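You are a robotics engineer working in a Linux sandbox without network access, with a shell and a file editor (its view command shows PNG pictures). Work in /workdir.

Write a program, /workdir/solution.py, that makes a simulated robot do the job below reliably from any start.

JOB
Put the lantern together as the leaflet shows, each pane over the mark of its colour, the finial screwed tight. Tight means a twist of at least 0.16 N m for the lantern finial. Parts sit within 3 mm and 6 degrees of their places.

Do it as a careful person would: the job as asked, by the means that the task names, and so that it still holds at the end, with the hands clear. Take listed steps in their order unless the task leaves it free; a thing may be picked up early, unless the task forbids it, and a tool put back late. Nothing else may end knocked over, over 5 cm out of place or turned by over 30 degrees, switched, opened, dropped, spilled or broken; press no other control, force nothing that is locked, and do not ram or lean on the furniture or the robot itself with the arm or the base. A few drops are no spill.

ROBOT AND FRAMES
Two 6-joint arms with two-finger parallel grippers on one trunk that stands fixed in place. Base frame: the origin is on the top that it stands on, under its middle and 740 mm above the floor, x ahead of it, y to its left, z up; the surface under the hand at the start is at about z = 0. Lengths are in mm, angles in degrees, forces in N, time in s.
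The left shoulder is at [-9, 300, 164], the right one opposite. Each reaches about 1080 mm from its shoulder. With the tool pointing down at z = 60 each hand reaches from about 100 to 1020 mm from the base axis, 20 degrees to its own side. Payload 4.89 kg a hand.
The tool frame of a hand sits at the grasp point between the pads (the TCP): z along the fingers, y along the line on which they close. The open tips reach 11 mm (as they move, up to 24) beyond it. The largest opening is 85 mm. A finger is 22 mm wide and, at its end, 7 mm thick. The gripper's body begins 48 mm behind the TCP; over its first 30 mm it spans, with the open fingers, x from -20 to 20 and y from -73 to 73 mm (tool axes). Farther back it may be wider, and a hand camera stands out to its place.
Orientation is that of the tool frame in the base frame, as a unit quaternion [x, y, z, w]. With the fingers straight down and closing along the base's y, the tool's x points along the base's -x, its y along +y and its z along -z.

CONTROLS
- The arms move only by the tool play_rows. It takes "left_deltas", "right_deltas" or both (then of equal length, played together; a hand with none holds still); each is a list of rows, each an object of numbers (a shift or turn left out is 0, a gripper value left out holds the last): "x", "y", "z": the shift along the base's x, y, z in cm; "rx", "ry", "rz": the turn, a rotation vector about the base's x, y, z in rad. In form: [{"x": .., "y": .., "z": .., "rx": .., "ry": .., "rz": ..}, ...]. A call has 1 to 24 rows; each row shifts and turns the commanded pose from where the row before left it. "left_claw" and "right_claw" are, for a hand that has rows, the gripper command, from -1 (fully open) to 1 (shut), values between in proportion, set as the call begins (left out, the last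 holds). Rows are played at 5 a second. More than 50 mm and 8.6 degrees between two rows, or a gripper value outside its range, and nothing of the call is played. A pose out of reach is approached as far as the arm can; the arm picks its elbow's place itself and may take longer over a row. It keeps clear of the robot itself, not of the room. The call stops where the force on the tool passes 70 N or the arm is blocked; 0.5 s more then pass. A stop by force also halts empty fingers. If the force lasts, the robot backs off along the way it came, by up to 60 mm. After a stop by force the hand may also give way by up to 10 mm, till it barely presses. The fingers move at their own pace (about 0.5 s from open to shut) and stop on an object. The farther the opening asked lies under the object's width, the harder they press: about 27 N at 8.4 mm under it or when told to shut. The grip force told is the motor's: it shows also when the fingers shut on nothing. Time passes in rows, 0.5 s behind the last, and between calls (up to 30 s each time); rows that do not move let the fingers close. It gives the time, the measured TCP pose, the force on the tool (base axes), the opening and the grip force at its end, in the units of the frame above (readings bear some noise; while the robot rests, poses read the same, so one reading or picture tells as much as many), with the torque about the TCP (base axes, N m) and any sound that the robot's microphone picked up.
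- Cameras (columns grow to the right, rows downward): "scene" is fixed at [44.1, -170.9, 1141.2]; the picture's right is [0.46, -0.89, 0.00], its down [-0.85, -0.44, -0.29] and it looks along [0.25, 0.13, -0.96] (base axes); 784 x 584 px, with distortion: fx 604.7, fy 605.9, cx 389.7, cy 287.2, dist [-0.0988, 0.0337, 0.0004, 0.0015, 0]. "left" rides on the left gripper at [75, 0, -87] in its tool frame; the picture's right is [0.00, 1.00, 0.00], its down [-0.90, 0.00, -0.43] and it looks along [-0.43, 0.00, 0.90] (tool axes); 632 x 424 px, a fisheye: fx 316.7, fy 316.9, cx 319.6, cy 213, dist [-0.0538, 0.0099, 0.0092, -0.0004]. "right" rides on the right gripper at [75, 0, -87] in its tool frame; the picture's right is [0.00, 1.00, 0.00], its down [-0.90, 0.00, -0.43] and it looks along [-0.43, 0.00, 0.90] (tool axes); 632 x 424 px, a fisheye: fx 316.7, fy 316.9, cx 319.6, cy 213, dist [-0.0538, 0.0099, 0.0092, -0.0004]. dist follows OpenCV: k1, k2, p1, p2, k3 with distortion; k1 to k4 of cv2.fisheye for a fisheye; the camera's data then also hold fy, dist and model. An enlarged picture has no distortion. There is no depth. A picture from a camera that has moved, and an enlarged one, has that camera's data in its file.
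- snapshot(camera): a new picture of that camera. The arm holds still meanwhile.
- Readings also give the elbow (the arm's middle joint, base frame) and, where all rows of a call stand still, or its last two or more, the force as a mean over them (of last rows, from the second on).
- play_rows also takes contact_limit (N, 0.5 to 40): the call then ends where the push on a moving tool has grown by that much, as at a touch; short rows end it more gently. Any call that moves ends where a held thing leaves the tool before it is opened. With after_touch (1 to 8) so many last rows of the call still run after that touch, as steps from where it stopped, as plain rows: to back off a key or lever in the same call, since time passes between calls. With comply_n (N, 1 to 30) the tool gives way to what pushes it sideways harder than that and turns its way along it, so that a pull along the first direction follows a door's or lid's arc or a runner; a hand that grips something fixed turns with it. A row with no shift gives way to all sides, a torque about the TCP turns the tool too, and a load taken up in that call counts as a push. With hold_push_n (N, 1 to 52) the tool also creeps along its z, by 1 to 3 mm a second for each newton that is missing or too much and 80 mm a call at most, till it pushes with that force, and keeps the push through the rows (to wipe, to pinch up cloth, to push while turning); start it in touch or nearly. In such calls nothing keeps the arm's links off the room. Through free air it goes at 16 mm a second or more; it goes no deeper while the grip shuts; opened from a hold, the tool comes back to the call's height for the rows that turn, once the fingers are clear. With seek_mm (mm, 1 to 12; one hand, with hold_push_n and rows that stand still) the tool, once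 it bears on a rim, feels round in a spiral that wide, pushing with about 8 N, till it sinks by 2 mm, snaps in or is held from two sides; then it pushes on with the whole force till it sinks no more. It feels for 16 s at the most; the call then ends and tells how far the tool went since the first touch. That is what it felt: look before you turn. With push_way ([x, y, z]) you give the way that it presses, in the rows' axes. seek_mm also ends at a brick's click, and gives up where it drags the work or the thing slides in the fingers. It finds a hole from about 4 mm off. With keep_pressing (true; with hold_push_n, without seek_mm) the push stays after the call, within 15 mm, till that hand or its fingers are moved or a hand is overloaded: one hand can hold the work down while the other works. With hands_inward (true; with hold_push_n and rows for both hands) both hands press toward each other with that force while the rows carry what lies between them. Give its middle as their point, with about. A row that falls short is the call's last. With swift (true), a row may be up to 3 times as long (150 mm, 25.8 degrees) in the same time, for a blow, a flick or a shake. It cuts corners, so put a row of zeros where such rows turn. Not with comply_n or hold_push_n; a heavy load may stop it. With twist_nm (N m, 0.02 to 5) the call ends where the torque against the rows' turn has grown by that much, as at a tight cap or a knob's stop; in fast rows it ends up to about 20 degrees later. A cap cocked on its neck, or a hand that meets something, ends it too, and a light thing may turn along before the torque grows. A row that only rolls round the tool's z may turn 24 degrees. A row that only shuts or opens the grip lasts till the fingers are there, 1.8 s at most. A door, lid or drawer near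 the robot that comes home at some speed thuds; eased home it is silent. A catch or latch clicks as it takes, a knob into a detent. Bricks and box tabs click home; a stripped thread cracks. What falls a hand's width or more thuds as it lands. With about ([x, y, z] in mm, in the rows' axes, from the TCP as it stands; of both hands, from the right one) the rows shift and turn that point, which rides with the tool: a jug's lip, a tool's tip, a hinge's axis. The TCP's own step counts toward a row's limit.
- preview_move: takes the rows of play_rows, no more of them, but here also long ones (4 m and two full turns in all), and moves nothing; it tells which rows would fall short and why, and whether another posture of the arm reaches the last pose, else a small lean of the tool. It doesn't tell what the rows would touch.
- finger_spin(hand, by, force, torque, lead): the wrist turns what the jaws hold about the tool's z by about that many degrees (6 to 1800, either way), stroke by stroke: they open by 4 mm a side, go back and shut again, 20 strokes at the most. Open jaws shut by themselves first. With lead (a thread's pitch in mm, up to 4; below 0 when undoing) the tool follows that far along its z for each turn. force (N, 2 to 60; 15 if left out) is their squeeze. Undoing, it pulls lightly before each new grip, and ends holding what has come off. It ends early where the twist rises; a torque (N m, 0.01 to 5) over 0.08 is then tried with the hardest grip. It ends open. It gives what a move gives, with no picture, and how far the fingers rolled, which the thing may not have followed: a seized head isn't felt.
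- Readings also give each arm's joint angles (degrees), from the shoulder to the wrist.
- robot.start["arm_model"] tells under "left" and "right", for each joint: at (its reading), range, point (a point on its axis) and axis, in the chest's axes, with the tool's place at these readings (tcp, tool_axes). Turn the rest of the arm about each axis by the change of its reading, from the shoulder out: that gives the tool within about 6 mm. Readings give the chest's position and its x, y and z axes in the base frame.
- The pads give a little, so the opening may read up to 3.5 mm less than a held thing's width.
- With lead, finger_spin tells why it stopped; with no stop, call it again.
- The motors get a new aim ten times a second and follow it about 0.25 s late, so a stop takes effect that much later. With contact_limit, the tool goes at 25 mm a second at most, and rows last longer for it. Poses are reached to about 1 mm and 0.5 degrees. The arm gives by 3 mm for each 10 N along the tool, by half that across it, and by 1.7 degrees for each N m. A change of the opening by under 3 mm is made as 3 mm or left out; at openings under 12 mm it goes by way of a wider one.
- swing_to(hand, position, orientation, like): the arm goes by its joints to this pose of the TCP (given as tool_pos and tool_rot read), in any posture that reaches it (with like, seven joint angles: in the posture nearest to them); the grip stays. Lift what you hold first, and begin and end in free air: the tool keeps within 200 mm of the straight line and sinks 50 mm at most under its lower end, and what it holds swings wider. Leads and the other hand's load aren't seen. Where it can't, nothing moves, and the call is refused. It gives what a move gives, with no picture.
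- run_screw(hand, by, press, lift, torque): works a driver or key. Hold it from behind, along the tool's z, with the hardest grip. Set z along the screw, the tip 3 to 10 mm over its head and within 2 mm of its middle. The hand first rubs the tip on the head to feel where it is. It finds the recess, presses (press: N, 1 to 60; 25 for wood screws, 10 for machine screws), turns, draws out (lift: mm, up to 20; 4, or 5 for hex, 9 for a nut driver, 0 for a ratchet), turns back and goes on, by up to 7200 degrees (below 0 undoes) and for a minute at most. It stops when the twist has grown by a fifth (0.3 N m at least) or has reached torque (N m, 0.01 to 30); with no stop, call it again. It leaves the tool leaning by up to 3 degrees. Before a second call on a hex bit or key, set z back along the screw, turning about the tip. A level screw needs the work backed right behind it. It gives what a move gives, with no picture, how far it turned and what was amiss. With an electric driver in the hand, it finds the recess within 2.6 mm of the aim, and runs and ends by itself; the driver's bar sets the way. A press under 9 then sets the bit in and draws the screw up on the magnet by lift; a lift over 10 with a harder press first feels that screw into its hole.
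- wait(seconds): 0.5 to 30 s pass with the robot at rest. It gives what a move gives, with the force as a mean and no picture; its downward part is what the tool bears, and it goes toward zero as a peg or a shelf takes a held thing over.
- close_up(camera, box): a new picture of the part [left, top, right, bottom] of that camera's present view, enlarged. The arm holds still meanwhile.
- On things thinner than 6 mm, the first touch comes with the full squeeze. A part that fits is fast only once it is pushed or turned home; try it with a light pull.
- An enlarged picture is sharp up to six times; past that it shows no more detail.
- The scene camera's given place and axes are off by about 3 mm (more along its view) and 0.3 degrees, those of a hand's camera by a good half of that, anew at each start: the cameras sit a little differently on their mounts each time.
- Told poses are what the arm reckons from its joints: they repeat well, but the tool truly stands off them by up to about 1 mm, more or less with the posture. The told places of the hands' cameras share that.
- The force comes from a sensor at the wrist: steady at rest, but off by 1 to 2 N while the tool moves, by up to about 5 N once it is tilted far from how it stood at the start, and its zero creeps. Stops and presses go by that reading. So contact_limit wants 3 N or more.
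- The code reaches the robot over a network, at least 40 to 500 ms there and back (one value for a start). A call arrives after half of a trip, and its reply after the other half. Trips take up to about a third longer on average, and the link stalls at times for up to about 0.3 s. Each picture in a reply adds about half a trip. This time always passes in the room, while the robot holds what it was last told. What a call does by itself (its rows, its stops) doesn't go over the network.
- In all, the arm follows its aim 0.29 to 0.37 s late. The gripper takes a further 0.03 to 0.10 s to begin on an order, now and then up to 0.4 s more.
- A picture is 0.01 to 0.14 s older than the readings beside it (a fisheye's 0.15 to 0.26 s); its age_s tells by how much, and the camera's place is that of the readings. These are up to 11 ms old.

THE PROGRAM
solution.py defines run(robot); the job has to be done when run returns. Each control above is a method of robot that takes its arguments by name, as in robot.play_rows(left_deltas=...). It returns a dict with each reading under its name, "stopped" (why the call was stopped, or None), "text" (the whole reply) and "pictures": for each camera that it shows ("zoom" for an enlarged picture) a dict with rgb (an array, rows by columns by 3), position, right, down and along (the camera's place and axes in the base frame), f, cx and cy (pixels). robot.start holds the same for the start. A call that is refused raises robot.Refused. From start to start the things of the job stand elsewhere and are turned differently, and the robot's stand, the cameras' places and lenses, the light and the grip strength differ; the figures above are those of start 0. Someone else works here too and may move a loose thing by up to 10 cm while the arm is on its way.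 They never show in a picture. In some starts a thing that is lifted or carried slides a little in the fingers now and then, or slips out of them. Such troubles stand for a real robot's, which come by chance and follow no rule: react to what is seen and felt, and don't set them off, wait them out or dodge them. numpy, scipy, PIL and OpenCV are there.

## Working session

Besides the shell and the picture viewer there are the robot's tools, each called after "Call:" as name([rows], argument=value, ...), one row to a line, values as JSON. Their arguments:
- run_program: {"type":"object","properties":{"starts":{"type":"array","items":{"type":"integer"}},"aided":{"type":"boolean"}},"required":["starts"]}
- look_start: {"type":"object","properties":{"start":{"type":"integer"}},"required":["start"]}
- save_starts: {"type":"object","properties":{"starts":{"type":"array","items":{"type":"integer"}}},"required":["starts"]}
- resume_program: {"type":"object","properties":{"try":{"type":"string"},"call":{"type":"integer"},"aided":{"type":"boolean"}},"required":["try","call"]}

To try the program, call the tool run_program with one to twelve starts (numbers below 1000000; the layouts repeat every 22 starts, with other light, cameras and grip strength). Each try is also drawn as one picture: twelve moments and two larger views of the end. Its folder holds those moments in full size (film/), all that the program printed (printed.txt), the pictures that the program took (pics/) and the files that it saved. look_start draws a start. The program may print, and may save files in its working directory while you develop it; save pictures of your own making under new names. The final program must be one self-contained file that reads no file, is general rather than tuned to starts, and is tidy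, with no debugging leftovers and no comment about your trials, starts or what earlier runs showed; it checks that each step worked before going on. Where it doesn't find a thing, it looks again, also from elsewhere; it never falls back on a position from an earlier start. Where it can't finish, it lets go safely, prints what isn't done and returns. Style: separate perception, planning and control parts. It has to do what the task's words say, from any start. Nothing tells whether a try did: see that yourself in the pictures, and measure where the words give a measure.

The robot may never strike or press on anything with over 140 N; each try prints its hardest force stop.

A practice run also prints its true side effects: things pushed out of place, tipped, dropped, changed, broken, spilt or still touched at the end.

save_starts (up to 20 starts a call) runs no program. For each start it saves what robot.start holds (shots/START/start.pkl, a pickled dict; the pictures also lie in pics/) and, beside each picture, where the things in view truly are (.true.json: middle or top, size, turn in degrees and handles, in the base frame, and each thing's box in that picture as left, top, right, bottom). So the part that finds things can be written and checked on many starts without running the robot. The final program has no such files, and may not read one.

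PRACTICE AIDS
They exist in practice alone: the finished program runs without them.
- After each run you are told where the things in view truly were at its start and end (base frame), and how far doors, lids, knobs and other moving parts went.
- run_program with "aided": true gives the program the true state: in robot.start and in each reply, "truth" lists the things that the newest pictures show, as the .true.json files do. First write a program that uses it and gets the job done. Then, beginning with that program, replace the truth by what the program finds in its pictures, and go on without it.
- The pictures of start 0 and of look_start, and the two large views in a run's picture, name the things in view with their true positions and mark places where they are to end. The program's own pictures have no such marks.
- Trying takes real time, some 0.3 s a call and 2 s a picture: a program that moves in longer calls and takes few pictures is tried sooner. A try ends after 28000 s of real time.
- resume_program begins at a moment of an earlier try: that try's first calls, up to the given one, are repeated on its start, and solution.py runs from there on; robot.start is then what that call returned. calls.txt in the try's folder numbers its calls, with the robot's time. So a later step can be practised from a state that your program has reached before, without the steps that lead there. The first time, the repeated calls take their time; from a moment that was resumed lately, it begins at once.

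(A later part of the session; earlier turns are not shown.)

```bash
cd /workdir; cat src/d_eyes.py src/e_arm.py src/f_room.py
```

```text
# ============================================================================ perception: finding and measuring

class Eyes:
    """The hand cameras, used from where the hands stand."""

    def __init__(self, robot, hands, room):
        self.robot, self.hands, self.room = robot, hands, room
        self.lenses = robot.start["pictures"]
        self.mounts = {side: inverse(hands.pose(side)) @ Camera(self.lenses[side]).pose for side in SIDES}
        self.corrections = {}    # from where a camera is told to be to where it is
        self.greys = {}

    def _view(self, side, picture):
        balls = [np.column_stack(arm.balls(self.hands.joints(name), hand_outline(self.hands.opening(name))))
                 for name, arm in self.room.arms.items()]
        return View(side, picture, self.corrections.get(side), self.greys[side], np.vstack(balls))

    def wide(self, side):
        picture = self.robot.snapshot(camera=side)["pictures"][side]
        if side not in self.greys:
            self.greys[side] = table_grey(picture)
        return self._view(side, picture)

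    def close(self, side, point, size):
        """An enlarged view that spans the size (mm) about a point."""
        camera = Camera(self.lenses[side], self.hands.pose(side) @ self.mounts[side])
        half = np.clip(size / 2 * camera.scale(point), 53 * max(unit(point - camera.eye) @ camera.pose[:3, 2], 0.5), 200)
        centre = np.clip(camera.project(point), half, camera.size - 1 - half)
        box = [int(edge) for edge in (*(centre - half), *(centre + half))]
        return self._view(side, self.robot.close_up(camera=side, box=box)["pictures"]["zoom"])

    def screen(self, without=()):
        """What may stand in front of a thing."""
        screen, load = self.room.solids(without) + self.room.trunk, self.room.load
        return screen + load.thing.kind.solids.at(self.hands.pose(load.side) @ inverse(load.grip)) if load else screen

    @staticmethod
    def _clearest(views, kind, screen, fallen=False):
        found = [(clearness, view, point) for view in views for clearness, point in hints(view, kind, screen, fallen)]
        return [(view, point) for _, view, point in sorted(found, key=lambda hint: -hint[0])[:3]]

    def discover(self, views, kind, pose, without=()):
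        """A sure fit of a kind that rests as in the pose where no other thing is known, from wide views; or None."""
        screen, patch = self.screen(without), PATCHES[kind]
        for view, point in self._clearest(views, kind, screen):
            if kind is not LEAFLET:
                view = self.close(view.side, point, max(kind.size) + 2 * patch.radius)
            fit = search(view, kind, shift(*point[:2]) @ kind.stances([pose]), patch.radius, screen)
            if fit.support > patch.support and min(fit.paint, fit.share) > 0.5 and screen.distance(kind.middle(fit.pose)) > 5:
                return fit
        return None

    def _best_new(self, fits):
        """The best of the fits that lie in plain sight and apart from the known things, or None."""
        def new(fit):
            middle = fit.kind.middle(fit.pose)
            twins = (np.linalg.norm(twin.middle() - middle) for twin in self.room.all_of(fit.kind))
            return self.screen().distance(middle) > 0 and min(twins, default=np.inf) > 15

        return max((fit for fit in fits if fit.good and fit.share > 0.5 and new(fit)), key=lambda fit: fit.merit, default=None)

    def glimpse(self, views, kind):
        """A first fit of a fallen part, from wide views; or None."""
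        screen, radius = self.screen(), PATCHES[kind].radius
        return self._best_new(search_fallen([self.close(view.side, point, max(kind.size) + 2 * radius)], kind, point, radius, screen)
                              for view, point in self._clearest(views, kind, screen, fallen=True))

    def study(self, views, kind, point):
        """A sure fit of a fallen part near a point, from close views from several sides; or None."""
        return self._best_new(search_fallen(views[k:] + views[:k], kind, point, 16, self.screen()) for k in range(len(views)))

    def measure(self, side, thing, radius=12.0):
        """Fits a known thing anew, whichever way it has turned."""
        kind, (x, y, _), screen = thing.kind, thing.middle(), self.screen([thing])
        view = self.close(side, thing.middle(), 1.2 * max(kind.size) + 2 * radius)
        fit = refine([view], kind, thing.pose, shift(*thing.middle()), (3, 3, 0.3, 0, 0, 3), screen)
        if fit.support > 0.85:
            return replace(fit, paint=1.0)    # the edges alone tell that it has stayed, whatever glare hides its colours
        toppled = [kind.resting(*rest) for rest in kind.rests if abs(rest[0] - lean(thing.pose)) > 10 and not thing.fitted]
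        moved = search(view, kind, shift(x, y) @ kind.stances([thing.pose, *toppled]), radius, screen)
        return fit if fit.good and fit.support > moved.support - 0.1 * (lean(thing.pose) > 8) else moved

    def read_rack(self, view, rack):
        """Notes which pane stands in each slot that the view shows."""
        for slot in rack.pose @ RACK_SLOTS:
            pane = self.room.pane_in(slot)
            fit = read_slot(view, slot, self.screen([pane]))
            if fit.support > 0.55 and fit.paint > 0.2:
                if pane is None:
                    self.room.things.append(pane := Thing(fit.kind, slot, rack))
                pane.votes[fit.kind] += fit.paint * fit.share
                pane.kind = pane.votes.most_common(1)[0][0]
                face_on, along = abs(unit(view.eye - pane.middle()) @ slot[:3, 1]), (inverse(slot) @ fit.pose)[0, 3]
                if fit.share > 0.5 and face_on > 0.12 and distance(slot @ shift(along), pane.pose) > 1.5:
                    pane.pose = slot @ shift(along)
            elif pane and fit.share > 0.5:
                self.room.things.remove(pane)

    def in_hand(self):
        """Fits the held part, which may have slid and swung between the pads."""
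        load = self.room.load
        kind, tool = load.thing.kind, self.hands.pose(load.side)
        pose, pinch = tool @ inverse(load.grip), tool @ shift(z=finger_reach(load.width) - 10)
        view = self.close(load.side, kind.middle(pose), 1.6 * max(kind.size) + 20)
        swing = 0.3 if kind is DOME else 3.0    # a ball's swing does not show
        spreads = (1.5, 0.7, 4, 0.7, swing, 3 if kind is ROOF else 1)    # the roof's round neck may roll
        guesses = [pinch @ turn("y", swung * swing) @ inverse(pinch) @ shift(z=-slid) @ pose
                   for slid in range(-3, 22, 3) for swung in (0, -1.7, 1.7)]
        fits = [refine([view], kind, guess, pinch, spreads, Solids(), 2) for guess in guesses]
        return max(fits, key=lambda fit: fit.support - 0.02 * angle_between(fit.pose, pose))

    def confirm(self, side, thing):
        """Fits a part where it should be in the lantern."""
        view = self.close(side, thing.middle(), 1.3 * max(thing.kind.size) + 10)
        return refine([view], thing.kind, thing.pose, shift(*thing.middle()), (1.5, 1.5, 2, 1.5, 1.5, 2), self.screen([thing]), 2.5)


# ============================================================================ planning: the arms

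FINGERS_DOWN = np.diag([-1.0, 1.0, -1.0, 1.0])
FULL_OPENING = 85.0
HAND_CAMERA = (75.0, 0.0, -87.0)


def finger_reach(opening):
    """How far the finger tips reach beyond the TCP."""
    return np.sqrt(57.5 ** 2 - (opening / 2 - 5.5) ** 2) - 33.0


def hand_balls(opening):
    """Balls (x, y, z, radius) in the tool frame that fill the hand."""
    tip, pad = finger_reach(opening), opening / 2
    balls = [(0, 0, z, 42) for z in (-285, -242, -200, -160)]
    balls += [(0, 0, -122, 39), (83, 0, -101, 22), (55, 0, -118, 12), (-42, 0, -103, 27), (0, 0, -70, 24)]
    for side in (-1, 1):
        balls += [(x, side * (pad + 3.5), tip - 4, 4) for x in (-7, 7)]
        balls += [(x, side * (pad + 6), tip - z, 7) for x in (-4.5, 4.5) for z in (13, 24, 35)]
        balls += [(0, side * (pad + 16), tip - 50, 16), (0, side * (pad / 2 + 35), -58, 16), (0, side * 55, -80, 17)]
    return np.array(balls, float)


def hand_outline(opening):
    """Balls that cover the whole hand in the pictures of its camera."""
    links = [(x, side * y, z, radius) for side in (-1, 1) for x, y, z, radius in (
        (6, opening / 2 + 12, finger_reach(opening) - 49, 17), (8, opening / 4 + 42, -64, 13),
        (8, opening / 4 + 12, -56, 17), (8, 20, -73, 20))]
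    return np.vstack([hand_balls(opening), links])


class Arm:
    """Closed-form kinematics of one arm, elbow up, and the balls that fill its links."""

    UPPER, FORE, OFFSET, WRIST, TOOL = 425.0, 392.0, 134.0, 100.0, 242.0

    def __init__(self, model, chest):
        self.base = np.array(model["point"][0]) + chest
        self.side = np.sign(self.base[1])
        self.limits = np.delete(np.array(model["range"]), 2, axis=0)

    def _plane(self, first_joint):
        bearing = np.radians(-self.side * first_joint)
        ahead = np.stack([np.cos(bearing), np.sin(bearing), 0 * bearing], -1)
        return ahead, self.side * np.cross(ahead, UP)

    def joints(self, poses):
        """The joint angles for tool poses; NaN where a pose is out of reach."""
        tool_x, tool_z = poses[..., :3, 0], poses[..., :3, 2]
        wrist = poses[..., :3, 3] - self.TOOL * tool_z - self.base
        with np.errstate(invalid="ignore"):
            out = np.sqrt(wrist[..., 0] ** 2 + wrist[..., 1] ** 2 - self.OFFSET ** 2)
            pan = -self.side * np.arctan2(wrist[..., 1], wrist[..., 0]) - np.arctan2(self.OFFSET, out)
            ahead, inward = self._plane(np.degrees(pan))
            link = unit(self.side * np.cross(inward, tool_z))
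            link_out, link_up = (link * ahead).sum(-1), link[..., 2]
            r, z = out - self.WRIST * link_out, wrist[..., 2] - self.WRIST * link_up
            elbow = np.arccos((r * r + z * z - self.UPPER ** 2 - self.FORE ** 2) / (2 * self.UPPER * self.FORE))
            lift = np.arctan2(r, z) - np.arctan2(self.FORE * np.sin(elbow), self.UPPER + self.FORE * np.cos(elbow))
            pitch = lift + elbow + np.arctan2(link_up, link_out)
            swing = np.arccos(np.clip((tool_z * inward).sum(-1), -1.0, 1.0))
            roll = np.arctan2(self.side * (tool_x * np.cross(tool_z, link)).sum(-1), -(tool_x * link).sum(-1))
        middle = self.limits.mean(1)
        return wrap(np.degrees(np.stack([pan, lift, elbow, pitch, swing, roll], -1)) - middle) + middle

    def _chain(self, joints):
        ahead, inward = self._plane(joints[..., 0])
        _, lift, elbow, pitch, swing, roll = np.moveaxis(np.radians(joints), -1, 0)[..., None]
        upper = self.UPPER * (np.sin(lift) * ahead + np.cos(lift) * UP)
        fore = self.FORE * (np.sin(lift + elbow) * ahead + np.cos(lift + elbow) * UP)
        link = np.cos(pitch - lift - elbow) * ahead + np.sin(pitch - lift - elbow) * UP
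        tool_z = np.cos(swing) * inward + np.sin(swing) * self.side * np.cross(link, inward)
        tool_x = -np.cos(roll) * link + np.sin(roll) * self.side * np.cross(tool_z, link)
        poses = np.zeros(joints.shape[:-1] + (4, 4))
        poses[..., :3, :3] = np.stack([tool_x, np.cross(tool_z, tool_x), tool_z], -1)
        poses[..., :3, 3] = self.base + upper + fore + self.OFFSET * inward + self.WRIST * link + self.TOOL * tool_z
        poses[..., 3, 3] = 1.0
        return poses, np.stack([upper, fore, inward, link], -2)

    def poses(self, joints):
        return self._chain(joints)[0]

    def posture(self, pan, out, height):
        """Fingers down, that far out and high, with the first joint at pan and the last at zero."""
        joints = self.joints(shift(self.base[0] + out, self.base[1] - self.side * self.OFFSET, height) @ FINGERS_DOWN)
        return np.r_[pan, joints[1:]]

    @staticmethod
    def strain(joints):
        """How near the elbow and the wrist are to the ends of their ranges."""
        return ((joints[..., [2, 4, 5]] - (84, 90, 0)) ** 2 / np.square((72, 68, 171))) ** 3 @ np.ones(3)

    # Shares of the upper arm and forearm, mm inward, mm along the wrist link, radius, berth given to things.
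    LINK_BALLS = np.array(
        [(0, 0, w, 0, r, 0) for w, r in ((0, 60), (45, 60), (90, 62), (134, 86), (158, 62))]
        + [(s, 0, 138, 0, 54, 25) for s in np.linspace(0.15, 0.88, 7)]
        + [(1, 0, w, 0, 60, 25) for w in (0, 50, 100, 155)]
        + [(1, s, 7, 0, 42, 32) for s in np.linspace(0.15, 1, 7)]
        + [(1, 1, w, 0, 43, 12) for w in (-10, 35, 80)]
        + [(1, 1, 134, a, 43, 12) for a in (-15, 40)], float)

    def balls(self, joints, hand):
        """Centres and radii of the balls of the links, then of the given balls of the hand."""
        poses, vectors = self._chain(joints)
        centres = np.concatenate([self.base + self.LINK_BALLS[:, :4] @ vectors, carry(poses, hand[:, :3])], -2)
        return centres, np.r_[self.LINK_BALLS[:, 4], hand[:, 3]]


# ============================================================================ planning: ways through the room

SIDES = ("left", "right")
WALL_X = 740.0
JOINT_MARGIN = 4.0
BASE_BERTH = 99.0    # that an arm gives to the axis of the other one's base
ALL_PANS = np.arange(-170.0, 171.0, 2.0)


def other(side):
    return SIDES[1 - SIDES.index(side)]


def gap_between(centres, radii, other_centres, other_radii):
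    """The narrowest gap between two sets of balls."""
    squares = ((centres ** 2).sum(-1)[..., None] + (other_centres ** 2).sum(-1)[..., None, :]
               - 2 * centres @ np.swapaxes(other_centres, -1, -2))
    return (np.sqrt(np.maximum(squares, 0.0)) - radii[:, None] - other_radii).min((-1, -2))


@dataclass
class Load:
    side: str
    thing: Thing
    grip: np.ndarray
    doubtful: bool = False    # it may sit askew in the fingers

    @property
    def width(self):
        return span(self.thing.kind, self.grip)


class Room:
    """Everything that the arms have to keep clear of, and ways that do so."""

    SHOULDER, UPPER_ARM, FOREARM = 5, 12, 23    # where these end among an arm's balls

    def __init__(self, start):
        chest = np.array(start["chest position"])
        self.arms = {side: Arm(start["arm_model"][side], chest) for side in SIDES}
        self.hands = dict.fromkeys(SIDES, hand_balls(FULL_OPENING))    # with what they carry
        self.things, self.load = [], None
        self.lost_at = None    # where a part was last known to be
        self.failures = collections.defaultdict(list)    # for each arm, postures at which something went wrong
        self.table = None    # the part of it that things were seen to stand on, once the tall ones are known
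        self.trunk = (Solids.cylinder(HERE, 50, (0, 90)) + Solids.box(HERE, (-120, 64), (-31, 31), (80, 112))
                      + Solids.cylinder(shift(-20, 0, 100) @ turn("y", -12.8), 26, (0, 690))
                      + Solids.box(HERE, (-210, -60), (-70, 70), (750, 1100)))
        for arm in self.arms.values():
            foot = shift(*arm.base[:2])
            self.trunk += Solids.cylinder(foot, 76, (0, 60)) + Solids.cylinder(foot, 61, (0, 232))

    def all_of(self, kind):
        return [thing for thing in self.things if thing.kind is kind]

    def loose(self, kind):
        return [thing for thing in self.all_of(kind) if not thing.fitted]

    def fitted(self):
        return {thing for thing in self.things if thing.fitted}

    def solids(self, without=()):
        return sum((thing.solids() for thing in self.things if thing not in without), Solids())

    def outline_table(self):
        feet = [thing.solids().rims()[:, :2] for thing in self.things] + [self.trunk.poses[self.trunk.rounds, :2, 3]]
        self.table = Delaunay(np.vstack(feet))

    def group(self, thing):
        """A thing with all that it carries or is carried by."""
        carrier = thing.carrier or thing
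        return [member for member in self.things if carrier in (member, member.carrier)]

    def relocate(self, thing, pose):
        change = pose @ inverse(thing.pose)
        for member in self.group(thing):
            member.pose = change @ member.pose

    def pane_in(self, slot):
        panes = (thing for thing in self.things if thing.kind in PANES.values() and thing.carrier)
        return next((pane for pane in panes if distance(pane.pose, slot) < 22), None)

    def take(self, side, thing, grip):
        self.things.remove(thing)
        self.load, thing.carrier = Load(side, thing, grip), None
        rims = carry(inverse(grip), thing.kind.solids.rims())
        self.hands[side] = np.vstack([hand_balls(self.load.width), np.pad(rims, ((0, 0), (0, 1)), constant_values=2)])

    def let_go(self, pose, carrier=None):
        """Notes that the hand is empty, and where it has left its load."""
        load, self.load = self.load, None
        self.hands[load.side] = hand_balls(load.width + NARROW_LEEWAY)
        load.thing.pose, load.thing.carrier = pose, carrier
        self.things.append(load.thing)

    def lose(self, thing):
        self.things.remove(thing)
        self.lost_at = thing.middle() * (1, 1, 0)

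    def clearance(self, side, joints, hand=None, solids=None):
        """For each posture, the room to spare from things, the table and the robot's own body."""
        arm = self.arms[side]
        usable = ((joints > arm.limits[:, 0] + JOINT_MARGIN) & (joints < arm.limits[:, 1] - JOINT_MARGIN)).all(-1)
        usable &= (joints[..., 2] > 12) & (joints[..., 2] < 156) & (np.abs(joints[..., 4] - 90) < 68)
        spare = np.full(usable.shape, -np.inf)
        if not usable.any():
            return spare
        centres, radii = arm.balls(joints[usable], self.hands[side] if hand is None else hand)
        berths = np.r_[arm.LINK_BALLS[:, 5], np.where(radii > 40, 5.0, 1.5)[len(arm.LINK_BALLS):]]
        from_room = np.minimum(WALL_X - centres[..., 0], centres[..., 2] + np.where(radii > 10, -2.5, 30))
        gaps = np.minimum((solids or self.solids()).distance(centres), from_room) - berths
        far = slice(self.SHOULDER, None)
        gaps[:, far] = np.minimum(gaps[:, far], self.trunk.distance(centres[:, far]) - 11)
        from_base = np.linalg.norm(centres[..., :2] - self.arms[other(side)].base[:2], axis=-1) - BASE_BERTH
        gaps = np.minimum(gaps, np.maximum(from_base, centres[..., 2] - 250))
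        own = gap_between(centres[:, :self.UPPER_ARM], radii[:self.UPPER_ARM], centres[:, self.FOREARM:], radii[self.FOREARM:])
        spare[usable] = np.minimum((gaps - radii).min(1), own - 28)
        return spare

    def from_other(self, side, joints, other_joints):
        """For each posture, the room to spare from the other arm in the given posture."""
        return gap_between(*self.arms[side].balls(joints, self.hands[side]),
                           *self.arms[other(side)].balls(other_joints, self.hands[other(side)])) - 25

    def shoulder_gaps(self, side, pans, solids):
        """For each angle of the first joint, the room between the shoulder and the solids."""
        centres, radii = self.arms[side].balls(np.outer(pans, np.eye(6)[0]), self.hands[side])
        return (solids.distance(centres[:, :self.SHOULDER]) - radii[:self.SHOULDER]).min(1)

    def pans(self, side, now):
        """The range that the first joint can turn through before the shoulder meets a thing."""
        if self.table is None:
            return now, now
        gaps = self.shoulder_gaps(side, np.r_[now, ALL_PANS], self.solids())
        blocked = ALL_PANS[gaps[1:] < min(gaps[0], 0.0)]
        return blocked[blocked < now].max(initial=-160.0) + 2, blocked[blocked > now].min(initial=160.0) - 2

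    def _swing(self, side, start, goal):
        """The postures along a move by the joints, at most one row apart."""
        poses = self.arms[side].poses(np.linspace(start, goal, 21))
        rows = np.maximum(distance(poses[:-1], poses[1:]) / 40, angle_between(poses[:-1], poses[1:]) / 7.4) + 1e-6
        along = np.r_[0.0, np.cumsum(rows)]
        share = np.interp(np.linspace(0, along[-1], int(np.ceil(along[-1])) + 1), along, np.linspace(0, 1, 21))
        return start + share[:, None] * (goal - start)

    def _detours(self, side, start, goal):
        """Lists of postures to pass between two others, the short ways first."""
        arm = self.arms[side]
        ends = arm.poses(np.array([start, goal]))
        yield []
        for height in ends[:, 2, 3].max() + np.array([0, 40, 90, 160, 250]):
            raised = ends.copy()
            raised[:, 2, 3] = height
            yield list(arm.joints(raised))
        for height, out in itertools.product((330, 450, 580), (400, 280, 560)):
            raised = ends.copy()
            raised[:, 2, 3] = np.maximum(np.minimum(raised[:, 2, 3] + 100, height), raised[:, 2, 3])
            first, last = arm.joints(raised)
            drawn_in = arm.posture(0, out, height)
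            yield [first] + [np.r_[end[0], drawn_in[1:5], end[5]] for end in (first, last)] + [last]
            yield [np.r_[end[0], drawn_in[1:5], end[5]] for end in (start, goal)]

    def route(self, side, start, goal, other_joints):
        """Postures that lead from start to goal clear of everything, or None."""
        def spare(joints):
            return np.minimum(self.clearance(side, joints, solids=solids), self.from_other(side, joints, other_joints))

        solids = self.solids()
        at_start, at_goal = spare(np.array([start, goal]))
        if not at_goal > min(at_start - 2, 0):
            return None
        fallback = None
        for vias in self._detours(side, start, goal):
            corners = [start, *vias, goal]
            if np.isnan(corners).any():
                continue
            way = np.concatenate([self._swing(side, a, b)[1:] for a, b in zip(corners, corners[1:])
                                  if np.abs(a - b).max() > 0.2] or [goal[None]])
            fine = np.stack([(np.vstack([start, way[:-1]]) + way) / 2, way], 1).reshape(-1, 6)
            count = np.arange(len(fine))
            room = spare(fine)
            if (room > np.minimum(20, np.minimum(at_start + 3 * count, at_goal + 3 * count[::-1]) - 2)).all():
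                return way
            merit = np.minimum(room, 20).mean()
            if room.min() > min(at_start, at_goal, 2) - 2 and (fallback is None or merit > fallback[0] + 1):
                fallback = merit, way
        return fallback and fallback[1]
```

```bash
cd /workdir; cat src/g_plan.py src/h_control.py
```

```text
# ============================================================================ planning: grips and moves

GRIP_TILTS = (0, 15, 30, 40, 45, 50, 60, 75, 90, 105, 120, 135, 180)    # of the hand against the part's axis
EDGE_TILTS = (40, 50, 70, 90)
NARROW_LEEWAY, WIDE_LEEWAY = 9.0, 26.0    # how much wider than a part the fingers open, at least and where there is room
HALF_FINGER = 11.0


def grips(kind):
    """The ways to hold a part, as poses of the tool in the part's frame."""
    handling = HANDLING[kind]
    for tilt, flip in itertools.product(GRIP_TILTS, (0, 180)):
        pinch = (kind.size[1] - handling.pinch if tilt > 120 and kind is CUP else handling.pinch) * UP
        slants = {pitch: np.radians(pitch - tilt) for pitch, _ in kind.rests if abs(pitch - tilt) <= handling.slant}
        depths = [(carry(kind.resting(pitch, 0), [pinch])[0, 2] - 2 - HALF_FINGER * abs(np.sin(slant))) / np.cos(slant)
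                  for pitch, slant in slants.items()]
        if depths:
            yield (shift(*pinch) @ turn("y", -tilt) @ FINGERS_DOWN @ turn("z", flip)
                   @ shift(z=min(*depths, 10.0) - finger_reach(handling.width)))
    for tilt, flip in itertools.product(EDGE_TILTS, (0, 180)) if kind in PANES.values() else ():
        corner = turn("z", -90) @ shift(3.5, 0, 75)    # of the finger tips: a little beyond the pane's far face
        yield (corner @ turn("y", -tilt) @ shift(-HALF_FINGER) @ FINGERS_DOWN @ turn("z", flip)
               @ shift(z=-finger_reach(kind.size[0])))


@dataclass(eq=False)
class Place:
    """Where a thing may rest, in any of several poses."""
    poses: np.ndarray
    carrier: Thing = None
    cost: float = 0.0

    @property
    def final(self):
        return self.carrier is not None and self.carrier.kind is FRAME


@dataclass(eq=False)
class Hold:
    """How a hand holds a thing at a place, and the straight way out from there."""
    side: str
    grip: np.ndarray
    place: Place
    pose: np.ndarray
    lift: np.ndarray
    postures: np.ndarray
    opening: float
    cost: float


class Planner:
    """Plans for the room and the arms as they are at one moment."""

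    def __init__(self, room, postures):
        self.room, self.postures = room, postures
        self.pans = {side: room.pans(side, postures[side][0]) for side in SIDES}
        self.parkings = functools.cache(self._parkings)

    def _parkings(self, side):
        """Postures in which an arm can wait: the present one, then others from its own side inward."""
        now, (low, high) = self.postures[side], self.pans[side]
        low, high = min(max(low, -75), high), max(min(high, 75), low)
        options = np.array([self.room.arms[side].posture(pan, out, height)
                            for pan in np.linspace(low, high, int((high - low) / 15) + 2)
                            for out, height in ((380, 380), (270, 520), (460, 640), (180, 640))])
        options[:, 5] = np.clip(now[5], -90, 90)
        return [now, *options[self.room.clearance(side, options) > 0]]

    def homes(self, side):
        """Postures to withdraw to, the best first."""
        return sorted(self.parkings(side)[1:], key=lambda parking: np.abs(parking - (-20, -15, 98, 0, 0, 0))[:3].sum())

    def other_can_yield(self, side, postures):
        return any(self.room.from_other(side, postures, parking).min() > 0 for parking in self.parkings(other(side)))

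    def journey(self, side, goal, onward=()):
        """A way for the other arm to step aside, and one to the goal, from which the onward postures are free."""
        here, (there, *parkings) = self.postures[side], self.parkings(other(side))
        needed, passed = np.vstack([goal, *onward]), np.linspace(here, goal, 12)

        def merit(parking):
            spare = [min(self.room.from_other(side, postures, parking).min(), 150) for postures in (needed, passed)]
            return sum(spare) - 0.2 * np.abs(parking - there).max()

        for parking in [there, *sorted(parkings, key=merit, reverse=True)[:10]]:
            if self.room.from_other(side, needed, parking).min() > 0:
                way = self.room.route(side, here, goal, parking)
                if way is not None:
                    aside = way[:0] if parking is there else self.room.route(other(side), there, parking, here)
                    if aside is not None:
                        return aside, way
        return None

    def _reachable(self, side, postures, hand=None, solids=None):
        low, high = self.pans[side]
        failures = sum(np.abs(postures - failure).max(-1, keepdims=True) < 10 for failure in self.room.failures[side])
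        within = (postures[..., :1] >= low) & (postures[..., :1] <= high) & (failures < 2)
        return self.room.clearance(side, np.where(within, postures, np.nan), hand, solids)

    def viewpoints(self, side, point, away):
        """Postures that show the point to a hand from that far away, each unlike the ones before."""
        load = self.room.load
        back = shift(-100 if load and load.side == side and load.thing.kind is ROOF else 0, 0, -away)
        for slant in (0, 30, 55):
            tools = np.array([shift(*point) @ turn("z", yaw) @ turn("y", slant) @ FINGERS_DOWN @ turn("z", roll) @ back
                              for yaw in range(0, 360, 30) for roll in ((0, 90, 180, 270) if slant else (0,))])
            postures = self.room.arms[side].joints(tools)
            usable = [k for k in np.flatnonzero(self._reachable(side, postures) > 0) if self.other_can_yield(side, postures[[k]])]
            chosen = sorted(usable, key=lambda k: np.abs(postures[k] - self.postures[side]).max())[:1]
            while len(chosen) < min(3, len(usable)):
                chosen.append(max(usable, key=lambda k: angle_between(tools[chosen], tools[k]).min()))
            yield from postures[chosen]

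    def hold(self, thing, place, side, grip):
        """The best way for a hand to have the thing at a place with that grip, or None."""
        kind, handling, arm = thing.kind, HANDLING[thing.kind], self.room.arms[side]
        poses = place.poses[180 - lean(place.poses @ grip) < (handling.tilt if place.final else handling.slant) + 4]
        if not len(poses):
            return None
        tools, width = poses @ grip, span(kind, grip)
        solids, body = self.room.solids(without=[thing]), kind.solids.at(poses[0])
        around = self.room.solids(without=[thing, *self.room.all_of(LEAFLET)])
        top = (around if place.final else around + body).top(kind.middle(poses[0]), 110)
        lifts = np.tile(max(70.0, top + 22 - body.rims()[:, 2].min()) * UP, (len(poses), 1))
        if lean(tools).min() < 175 and not place.final and not by_edges(kind, grip):
            lifts = np.vstack([lifts, tools[:, :3, 2] * lifts[:, 2:] / tools[:, 2:3, 2]])
            poses, tools = np.vstack([poses, poses]), np.vstack([tools, tools])
        lines = twist(np.pad(np.linspace(0 * lifts, lifts, 4).reshape(-1, 3), ((0, 0), (0, 3)))).reshape(4, -1, 4, 4) @ tools
        postures, hand = arm.joints(lines), hand_balls(width + NARROW_LEEWAY)
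        hand[:, 2] -= 4 * by_edges(kind, grip)    # there the tips may touch what the pane lies on
        spare = self._reachable(side, postures, hand, solids).min(0)
        openings = width + np.clip(NARROW_LEEWAY + 2 * spare - 4, NARROW_LEEWAY, WIDE_LEEWAY)
        holds = []
        for k in np.flatnonzero((spare > 0) & (np.ptp(postures[..., 5], axis=0) < 90)):
            hidden = not place.final and solids.hide(kind.middle(poses[k])[None], carry(lines[-1, k], [HAND_CAMERA]))[0]
            across = max(0.0, -arm.side * tools[k, 1, 3])
            cost = (0.6 * (180 - lean(tools[k])) + across / 30 + np.hypot(*lifts[k, :2]) / 40 + 15 * hidden - min(spare[k], 18)
                    + 15 * arm.strain(postures[:, k]).max() + np.abs(postures[-1, k] - self.postures[side]).max() / 60)
            holds.append(Hold(side, grip, place, poses[k], shift(*lifts[k]), postures[:, k], openings[k], cost))
        holds.sort(key=lambda hold: hold.cost)
        return next((hold for hold in holds if self.other_can_yield(side, hold.postures)), None)

    def _open_spots(self, thing):
        """Points on the table with room for a part, and what each costs; the cheapest first."""
        points = spread(np.arange(150, 700, 20), np.arange(-700, 700, 20), [15])
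        points = points[self.room.table.find_simplex(points[:, :2]) >= 0]
        free = np.minimum((self.room.solids(without=[thing]) + self.room.trunk).distance(points) - max(thing.kind.size) / 2, 100)
        from_bases = np.array([np.linalg.norm(points[:, :2] - arm.base[:2], axis=1) for arm in self.room.arms.values()])
        costs = (100 - free) / 4 + np.abs(from_bases - 480).min(0) / 20 + np.linalg.norm(points - thing.middle(), axis=1) / 60
        order = [k for k in costs.argsort() if free[k] >= 25]
        return points[order], costs[order]

    def _first_drag(self, thing, height, tilts, drags):
        """A hold with the finger tips at a height over a thing's middle, and the first drag that it can follow; or None."""
        along = heading(thing.pose, np.abs(thing.pose[2, :3]).argmin())
        tips = inverse(thing.pose) @ shift(*thing.middle()[:2], height) @ turn("z", along)
        options = [tips @ turn("z", yaw) @ turn("y", tilt) @ FINGERS_DOWN @ shift(z=-finger_reach(0))
                   for yaw in range(0, 360, 45) for tilt in tilts]
        holds = [self.hold(thing, Place(thing.pose[None]), side, grip) for side in SIDES for grip in options]
        for drag, hold in itertools.product(drags, sorted(filter(None, holds), key=lambda hold: hold.cost)[:6]):
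            if self.hold(thing, Place((drag @ thing.pose)[None]), hold.side, hold.grip):
                return hold, drag
        return None

    def frame_drag(self):
        """If the frame stands where a shoulder has to pass: a hold in its socket, and the shortest drag that clears it."""
        def shoulder_gap(drag):
            return min(self.room.shoulder_gaps(side, ALL_PANS, frame.solids().at(drag)).min() for side in SIDES)

        frame = self.room.all_of(FRAME)[0]
        if shoulder_gap(HERE) > 0:
            return None
        others = self.room.solids(without=[frame]) + self.room.trunk
        drags = [shift(length * np.cos(bearing), length * np.sin(bearing))
                 for length in range(10, 40, 5) for bearing in np.radians(range(0, 360, 10))]
        drags = [drag for drag in drags if shoulder_gap(drag) > 6 and others.distance(frame.solids().at(drag).rims()).min() > 12]
        return self._first_drag(frame, HANDLING[FRAME].pinch, (0,), drags)

    def part_drag(self, thing):
        """For a part that cannot be taken where it lies: a hold on top of it, and a drag into the open; or None."""
        others, outline = self.room.solids(without=[thing]) + self.room.trunk, carry(thing.pose, thing.kind.edges.points[::9])
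        least = min(others.distance(outline).min(), 5) - 2
        ways = (self._open_spots(thing)[0] - thing.middle()) * (1, 1, 0)
        drags = [shift(*way) for way in ways if 30 < np.linalg.norm(way) < 160
                 and others.distance(outline + np.linspace(0, way, 12)[:, None]).min() > least]
        return self._first_drag(thing, outline[:, 2].max(), (0, -25, 25), drags)

    def seats(self, kind):
        """The free places for a part in the lantern."""
        handling, frame = HANDLING[kind], self.room.all_of(FRAME)[0]
        base = self.room.all_of(handling.base)[0].pose @ shift(z=handling.seat)
        if kind not in PANES.values():
            return [Place(kind.alike(base), frame)]
        grooves = [base @ turn("z", 45 * k) @ shift(GROOVE_APOTHEM) @ turn("z", 90)
                   for k, colour in enumerate(MARK_COLOURS) if PANES[colour] is kind]
        return [Place(kind.alike(groove), frame) for groove in grooves if not self.room.pane_in(groove)]

    def stopovers(self, thing):
        """Places where a part can be set down, to be taken anew in another way or by the other hand."""
        kind = thing.kind
        stances = [turn("z", yaw) @ kind.resting(pitch, spin)
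                   for pitch, spin in kind.rests if 0 < pitch <= 90 for yaw in range(0, int(kind.period) or 360, 30)]
        places = []
        if kind in PANES.values():
            places += [Place(kind.alike(slot), rack) for rack in self.room.all_of(RACK)
                       for slot in rack.pose @ RACK_SLOTS if not self.room.pane_in(slot)]
        else:
            stances.insert(0, HERE)
        spots = []
        for point, cost in zip(*self._open_spots(thing)):
            if len(spots) < 8 and all(np.linalg.norm(point - spot) >= 90 for spot in spots):
                spots.append(point)
                places += [Place(kind.alike(shift(*point[:2]) @ stance), cost=cost) for stance in stances]
        return places

    def _mover(self, thing):
        """A function that gives the cheapest single move of the thing from a place to one of some others."""
        options = list(grips(thing.kind))
        hold = functools.cache(lambda place, side, k: self.hold(thing, place, side, options[k]))

        def cheapest(origin, targets):
            moves = [(source.cost + target.cost + place.cost, source)
                     for side in SIDES for k in range(len(options)) for place in targets
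                     if (target := hold(place, side, k)) and (source := hold(origin, side, k))]
            return min(moves, key=lambda move: move[0], default=None)
        return cheapest

    def _stages(self, thing, cheapest):
        """The seats, then the places one move away from those, and so on."""
        stage, rest = self.seats(thing.kind), None
        while stage:
            yield stage
            rest = self.stopovers(thing) if rest is None else rest
            moves = {place: move for place in rest if (move := cheapest(place, stage))}
            for place, move in moves.items():
                place.cost += move[0]
            rest = [place for place in rest if place not in moves]
            stage = sorted(moves, key=lambda place: place.cost)

    def first_move(self, things):
        """The first of the fewest moves that fit one of the things: that thing and the hold to take it with; or None."""
        movers = [self._mover(thing) for thing in things]
        origins = [Place(thing.kind.alike(thing.pose)) for thing in things]
        for stages in itertools.zip_longest(*map(self._stages, things, movers), fillvalue=[]):
            moves = [(move[0], thing, move[1]) for thing, cheapest, origin, stage in zip(things, movers, origins, stages)
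                     if (move := cheapest(origin, stage))]
            if moves:
                return min(moves, key=lambda move: move[0])[1:]
        return None

    def next_hold(self, onward=True):
        """Where best to bring the thing in the hand: on towards its seat, or just down; or None."""
        load = self.room.load
        stages = self._stages(load.thing, self._mover(load.thing)) if onward else [self.stopovers(load.thing)]
        for stage in stages:
            holds = [hold for place in stage if (hold := self.hold(load.thing, place, load.side, load.grip))]
            if holds:
                return min(holds, key=lambda hold: hold.cost + hold.place.cost)
        return None


# ============================================================================ control

REAR_PAN = 45.0    # from there on the shoulder is behind its own base, where nothing stands
FOLDED = (-45, 65, 20, 90, 0)    # the other joints, with the hand high over the base
LIGHT_PUSH, FIRM_PUSH = 5.0, 12.0    # N


class Setback(Exception):
    """A step that did not go as planned and is worth another attempt."""


class Stuck(Exception):
    """A step that cannot be carried out as things stand."""


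class Hands:
    """The robot's controls, in poses instead of rows."""

    def __init__(self, robot):
        self.robot = robot
        self.reading = robot.start

    def pose(self, side):
        pose = shift(*self.reading[f"{side}_tool_pos"])
        pose[:3, :3] = Rotation.from_quat(self.reading[f"{side}_tool_rot"]).as_matrix()
        return pose

    def joints(self, side):
        return np.delete(np.array(self.reading[f"{side}_joint angles"], float), 2)

    def opening(self, side):
        return float(self.reading[f"{side}_width"])

    def _play(self, side, rows, opening=None, **options):
        if opening is not None:
            options[f"{side}_claw"] = float(np.clip(1 - opening / 42.5, -1, 1))
        self.reading = self.robot.play_rows(**{f"{side}_deltas": rows}, **options)
        return self.reading["stopped"]

    def follow(self, side, poses, opening=None, **options):
        """Takes the tool through the poses and tells why it was stopped, if it was."""
        for batch in np.array_split(poses, (len(poses) + 19) // 20):
            now = self.pose(side)
            batch = np.concatenate([now[None], blend(now, batch[0], 48.0, 8.4), batch[1:]])
            shifts = np.diff(batch[:, :3, 3], axis=0) / 10
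            turns = Rotation.from_matrix(batch[1:, :3, :3] @ np.swapaxes(batch[:-1, :3, :3], 1, 2)).as_rotvec()
            rows = [dict(zip(("x", "y", "z", "rx", "ry", "rz"), map(float, row))) for row in np.hstack([shifts, turns])]
            if stopped := self._play(side, (rows + [{}, {}])[:24], opening, **options):
                return stopped
        return None

    def move(self, side, goal, step=20.0, **options):
        return self.follow(side, blend(self.pose(side), goal, step), **options)

    def swing(self, side, pose, joints):
        """Goes to a pose by the joints, into the posture nearest to the given one."""
        self.reading = self.robot.swing_to(hand=side, position=pose[:3, 3].tolist(), like=np.insert(joints, 2, 0.0).tolist(),
                                           orientation=Rotation.from_matrix(pose[:3, :3]).as_quat().tolist())
        return self.reading["stopped"]

    def grip(self, side, opening):
        self._play(side, [{}] * 4, opening)
        return self.opening(side)

    def spin(self, side, degrees, torque):
        """Screws what is between the fingers in, or out; tells whether the torque was reached."""
        self.reading = self.robot.finger_spin(hand=side, by=degrees, force=15, torque=torque,
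                                              lead=float(np.sign(degrees)) * THREAD_PITCH)
        return "torque asked" in (self.reading["stopped"] or "")


class Mover:
    """Moves the arms along planned ways, and notices when a held part is lost."""

    def __init__(self, hands, room):
        self.hands, self.room = hands, room

    def planner(self):
        return Planner(self.room, {side: self.hands.joints(side) for side in SIDES})

    def check(self, stopped=None):
        load = self.room.load
        if load and self.hands.opening(load.side) < max(1.0, load.width - 8):
            self.room.let_go(self.hands.pose(load.side) @ inverse(load.grip))
            self.room.lose(load.thing)
            raise Setback("it slipped out of the fingers")
        if stopped:
            raise Setback(stopped)

    def try_to_go(self, side, goal, onward=(), opening=None):
        """Brings an arm into a posture, with the other arm clear of the onward ones too; tells whether it got there."""
        if opening is not None:
            self.room.hands[side] = hand_balls(opening)
        journey = self.planner().journey(side, goal, onward)
        if journey is None:
            return False
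        aside, way = journey
        stopped = len(aside) and self.hands.follow(other(side), self.room.arms[other(side)].poses(aside))
        stopped = stopped or self.hands.follow(side, self.room.arms[side].poses(way), opening)
        self.check()
        if stopped:
            self.room.failures[side].append(goal)
        return not stopped

    def rise(self, side):
        """Lifts a hand over everything; an arm that is bent over backwards comes up and to the front."""
        arm, now, pose = self.room.arms[side], self.hands.joints(side), self.hands.pose(side)
        if np.abs(arm.joints(pose) - now).max() < 10:
            self.try_to_go(side, arm.joints(shift(z=max(0, 370 - pose[2, 3])) @ pose))
            return
        pan = min(now[0], REAR_PAN)
        for joints in np.array([(now[0], *FOLDED), (pan, *FOLDED), arm.posture(pan, 250, 520)]):
            self.check(self.hands.swing(side, arm.poses(joints), joints))

    def go(self, hold, opening=None):
        """Brings a hand to the upper end of a hold's straight way."""
        for _ in range(2):
            if self.try_to_go(hold.side, hold.postures[-1], hold.postures, opening):
                return
            self.withdraw()
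        raise Setback("there is no free way")

    def withdraw(self):
        for side in sorted(SIDES, key=lambda side: -self.hands.joints(side)[0]):
            any(self.try_to_go(side, home) for home in self.planner().homes(side)[:4])

    def slide(self, side, goal, step=15.0):
        self.check(self.hands.move(side, goal, step))

    def wipe(self, side, goal):
        """Moves level to the goal, pressing lightly on what is under the fingers."""
        self.check(self.hands.move(side, goal, 4.0, hold_push_n=LIGHT_PUSH, push_way=[0, 0, -1]))

    def feel(self, side, goal, step=3.0, push=LIGHT_PUSH):
        """Moves gently towards the goal and tells whether something was touched on the way."""
        stopped = self.hands.move(side, goal, step, contact_limit=push)
        touched = "as much as was asked" in (stopped or "")
        self.check(None if touched else stopped)
        return touched

    def sink(self, side, goal, guide):
        """Lowers a held part until it rests, more firmly if it binds in its guide; tells how far above the goal it is."""
        aim, height, push = shift(z=-3) @ goal, np.inf, LIGHT_PUSH
        while True:
            touched, before = self.feel(side, aim, 1.1, push), height
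            now = self.hands.pose(side)
            height = now[2, 3] - goal[2, 3]
            stalled = height > before - 1.5
            if not touched or height < 1.5 or stalled and (push == FIRM_PUSH or not 4 < height < guide - 3):
                return height
            aim, push = shift(z=-3 - height) @ now, FIRM_PUSH if stalled else push

    def hop(self, side, goal):
        """Lifts a part off a rim and brings it over the goal, just as high."""
        raised = shift(z=3) @ self.hands.pose(side)
        self.slide(side, raised)
        self.feel(side, shift(z=raised[2, 3] - goal[2, 3]) @ goal, 1.0)

    @contextlib.contextmanager
    def reaching(self, side, above):
        """Begins at a pose and goes straight back to it, whatever happens below."""
        self.slide(side, above)
        try:
            yield
        except Setback:
            self.room.failures[side].append(self.room.arms[side].joints(above))
            raise
        finally:
            self.slide(side, above)
```

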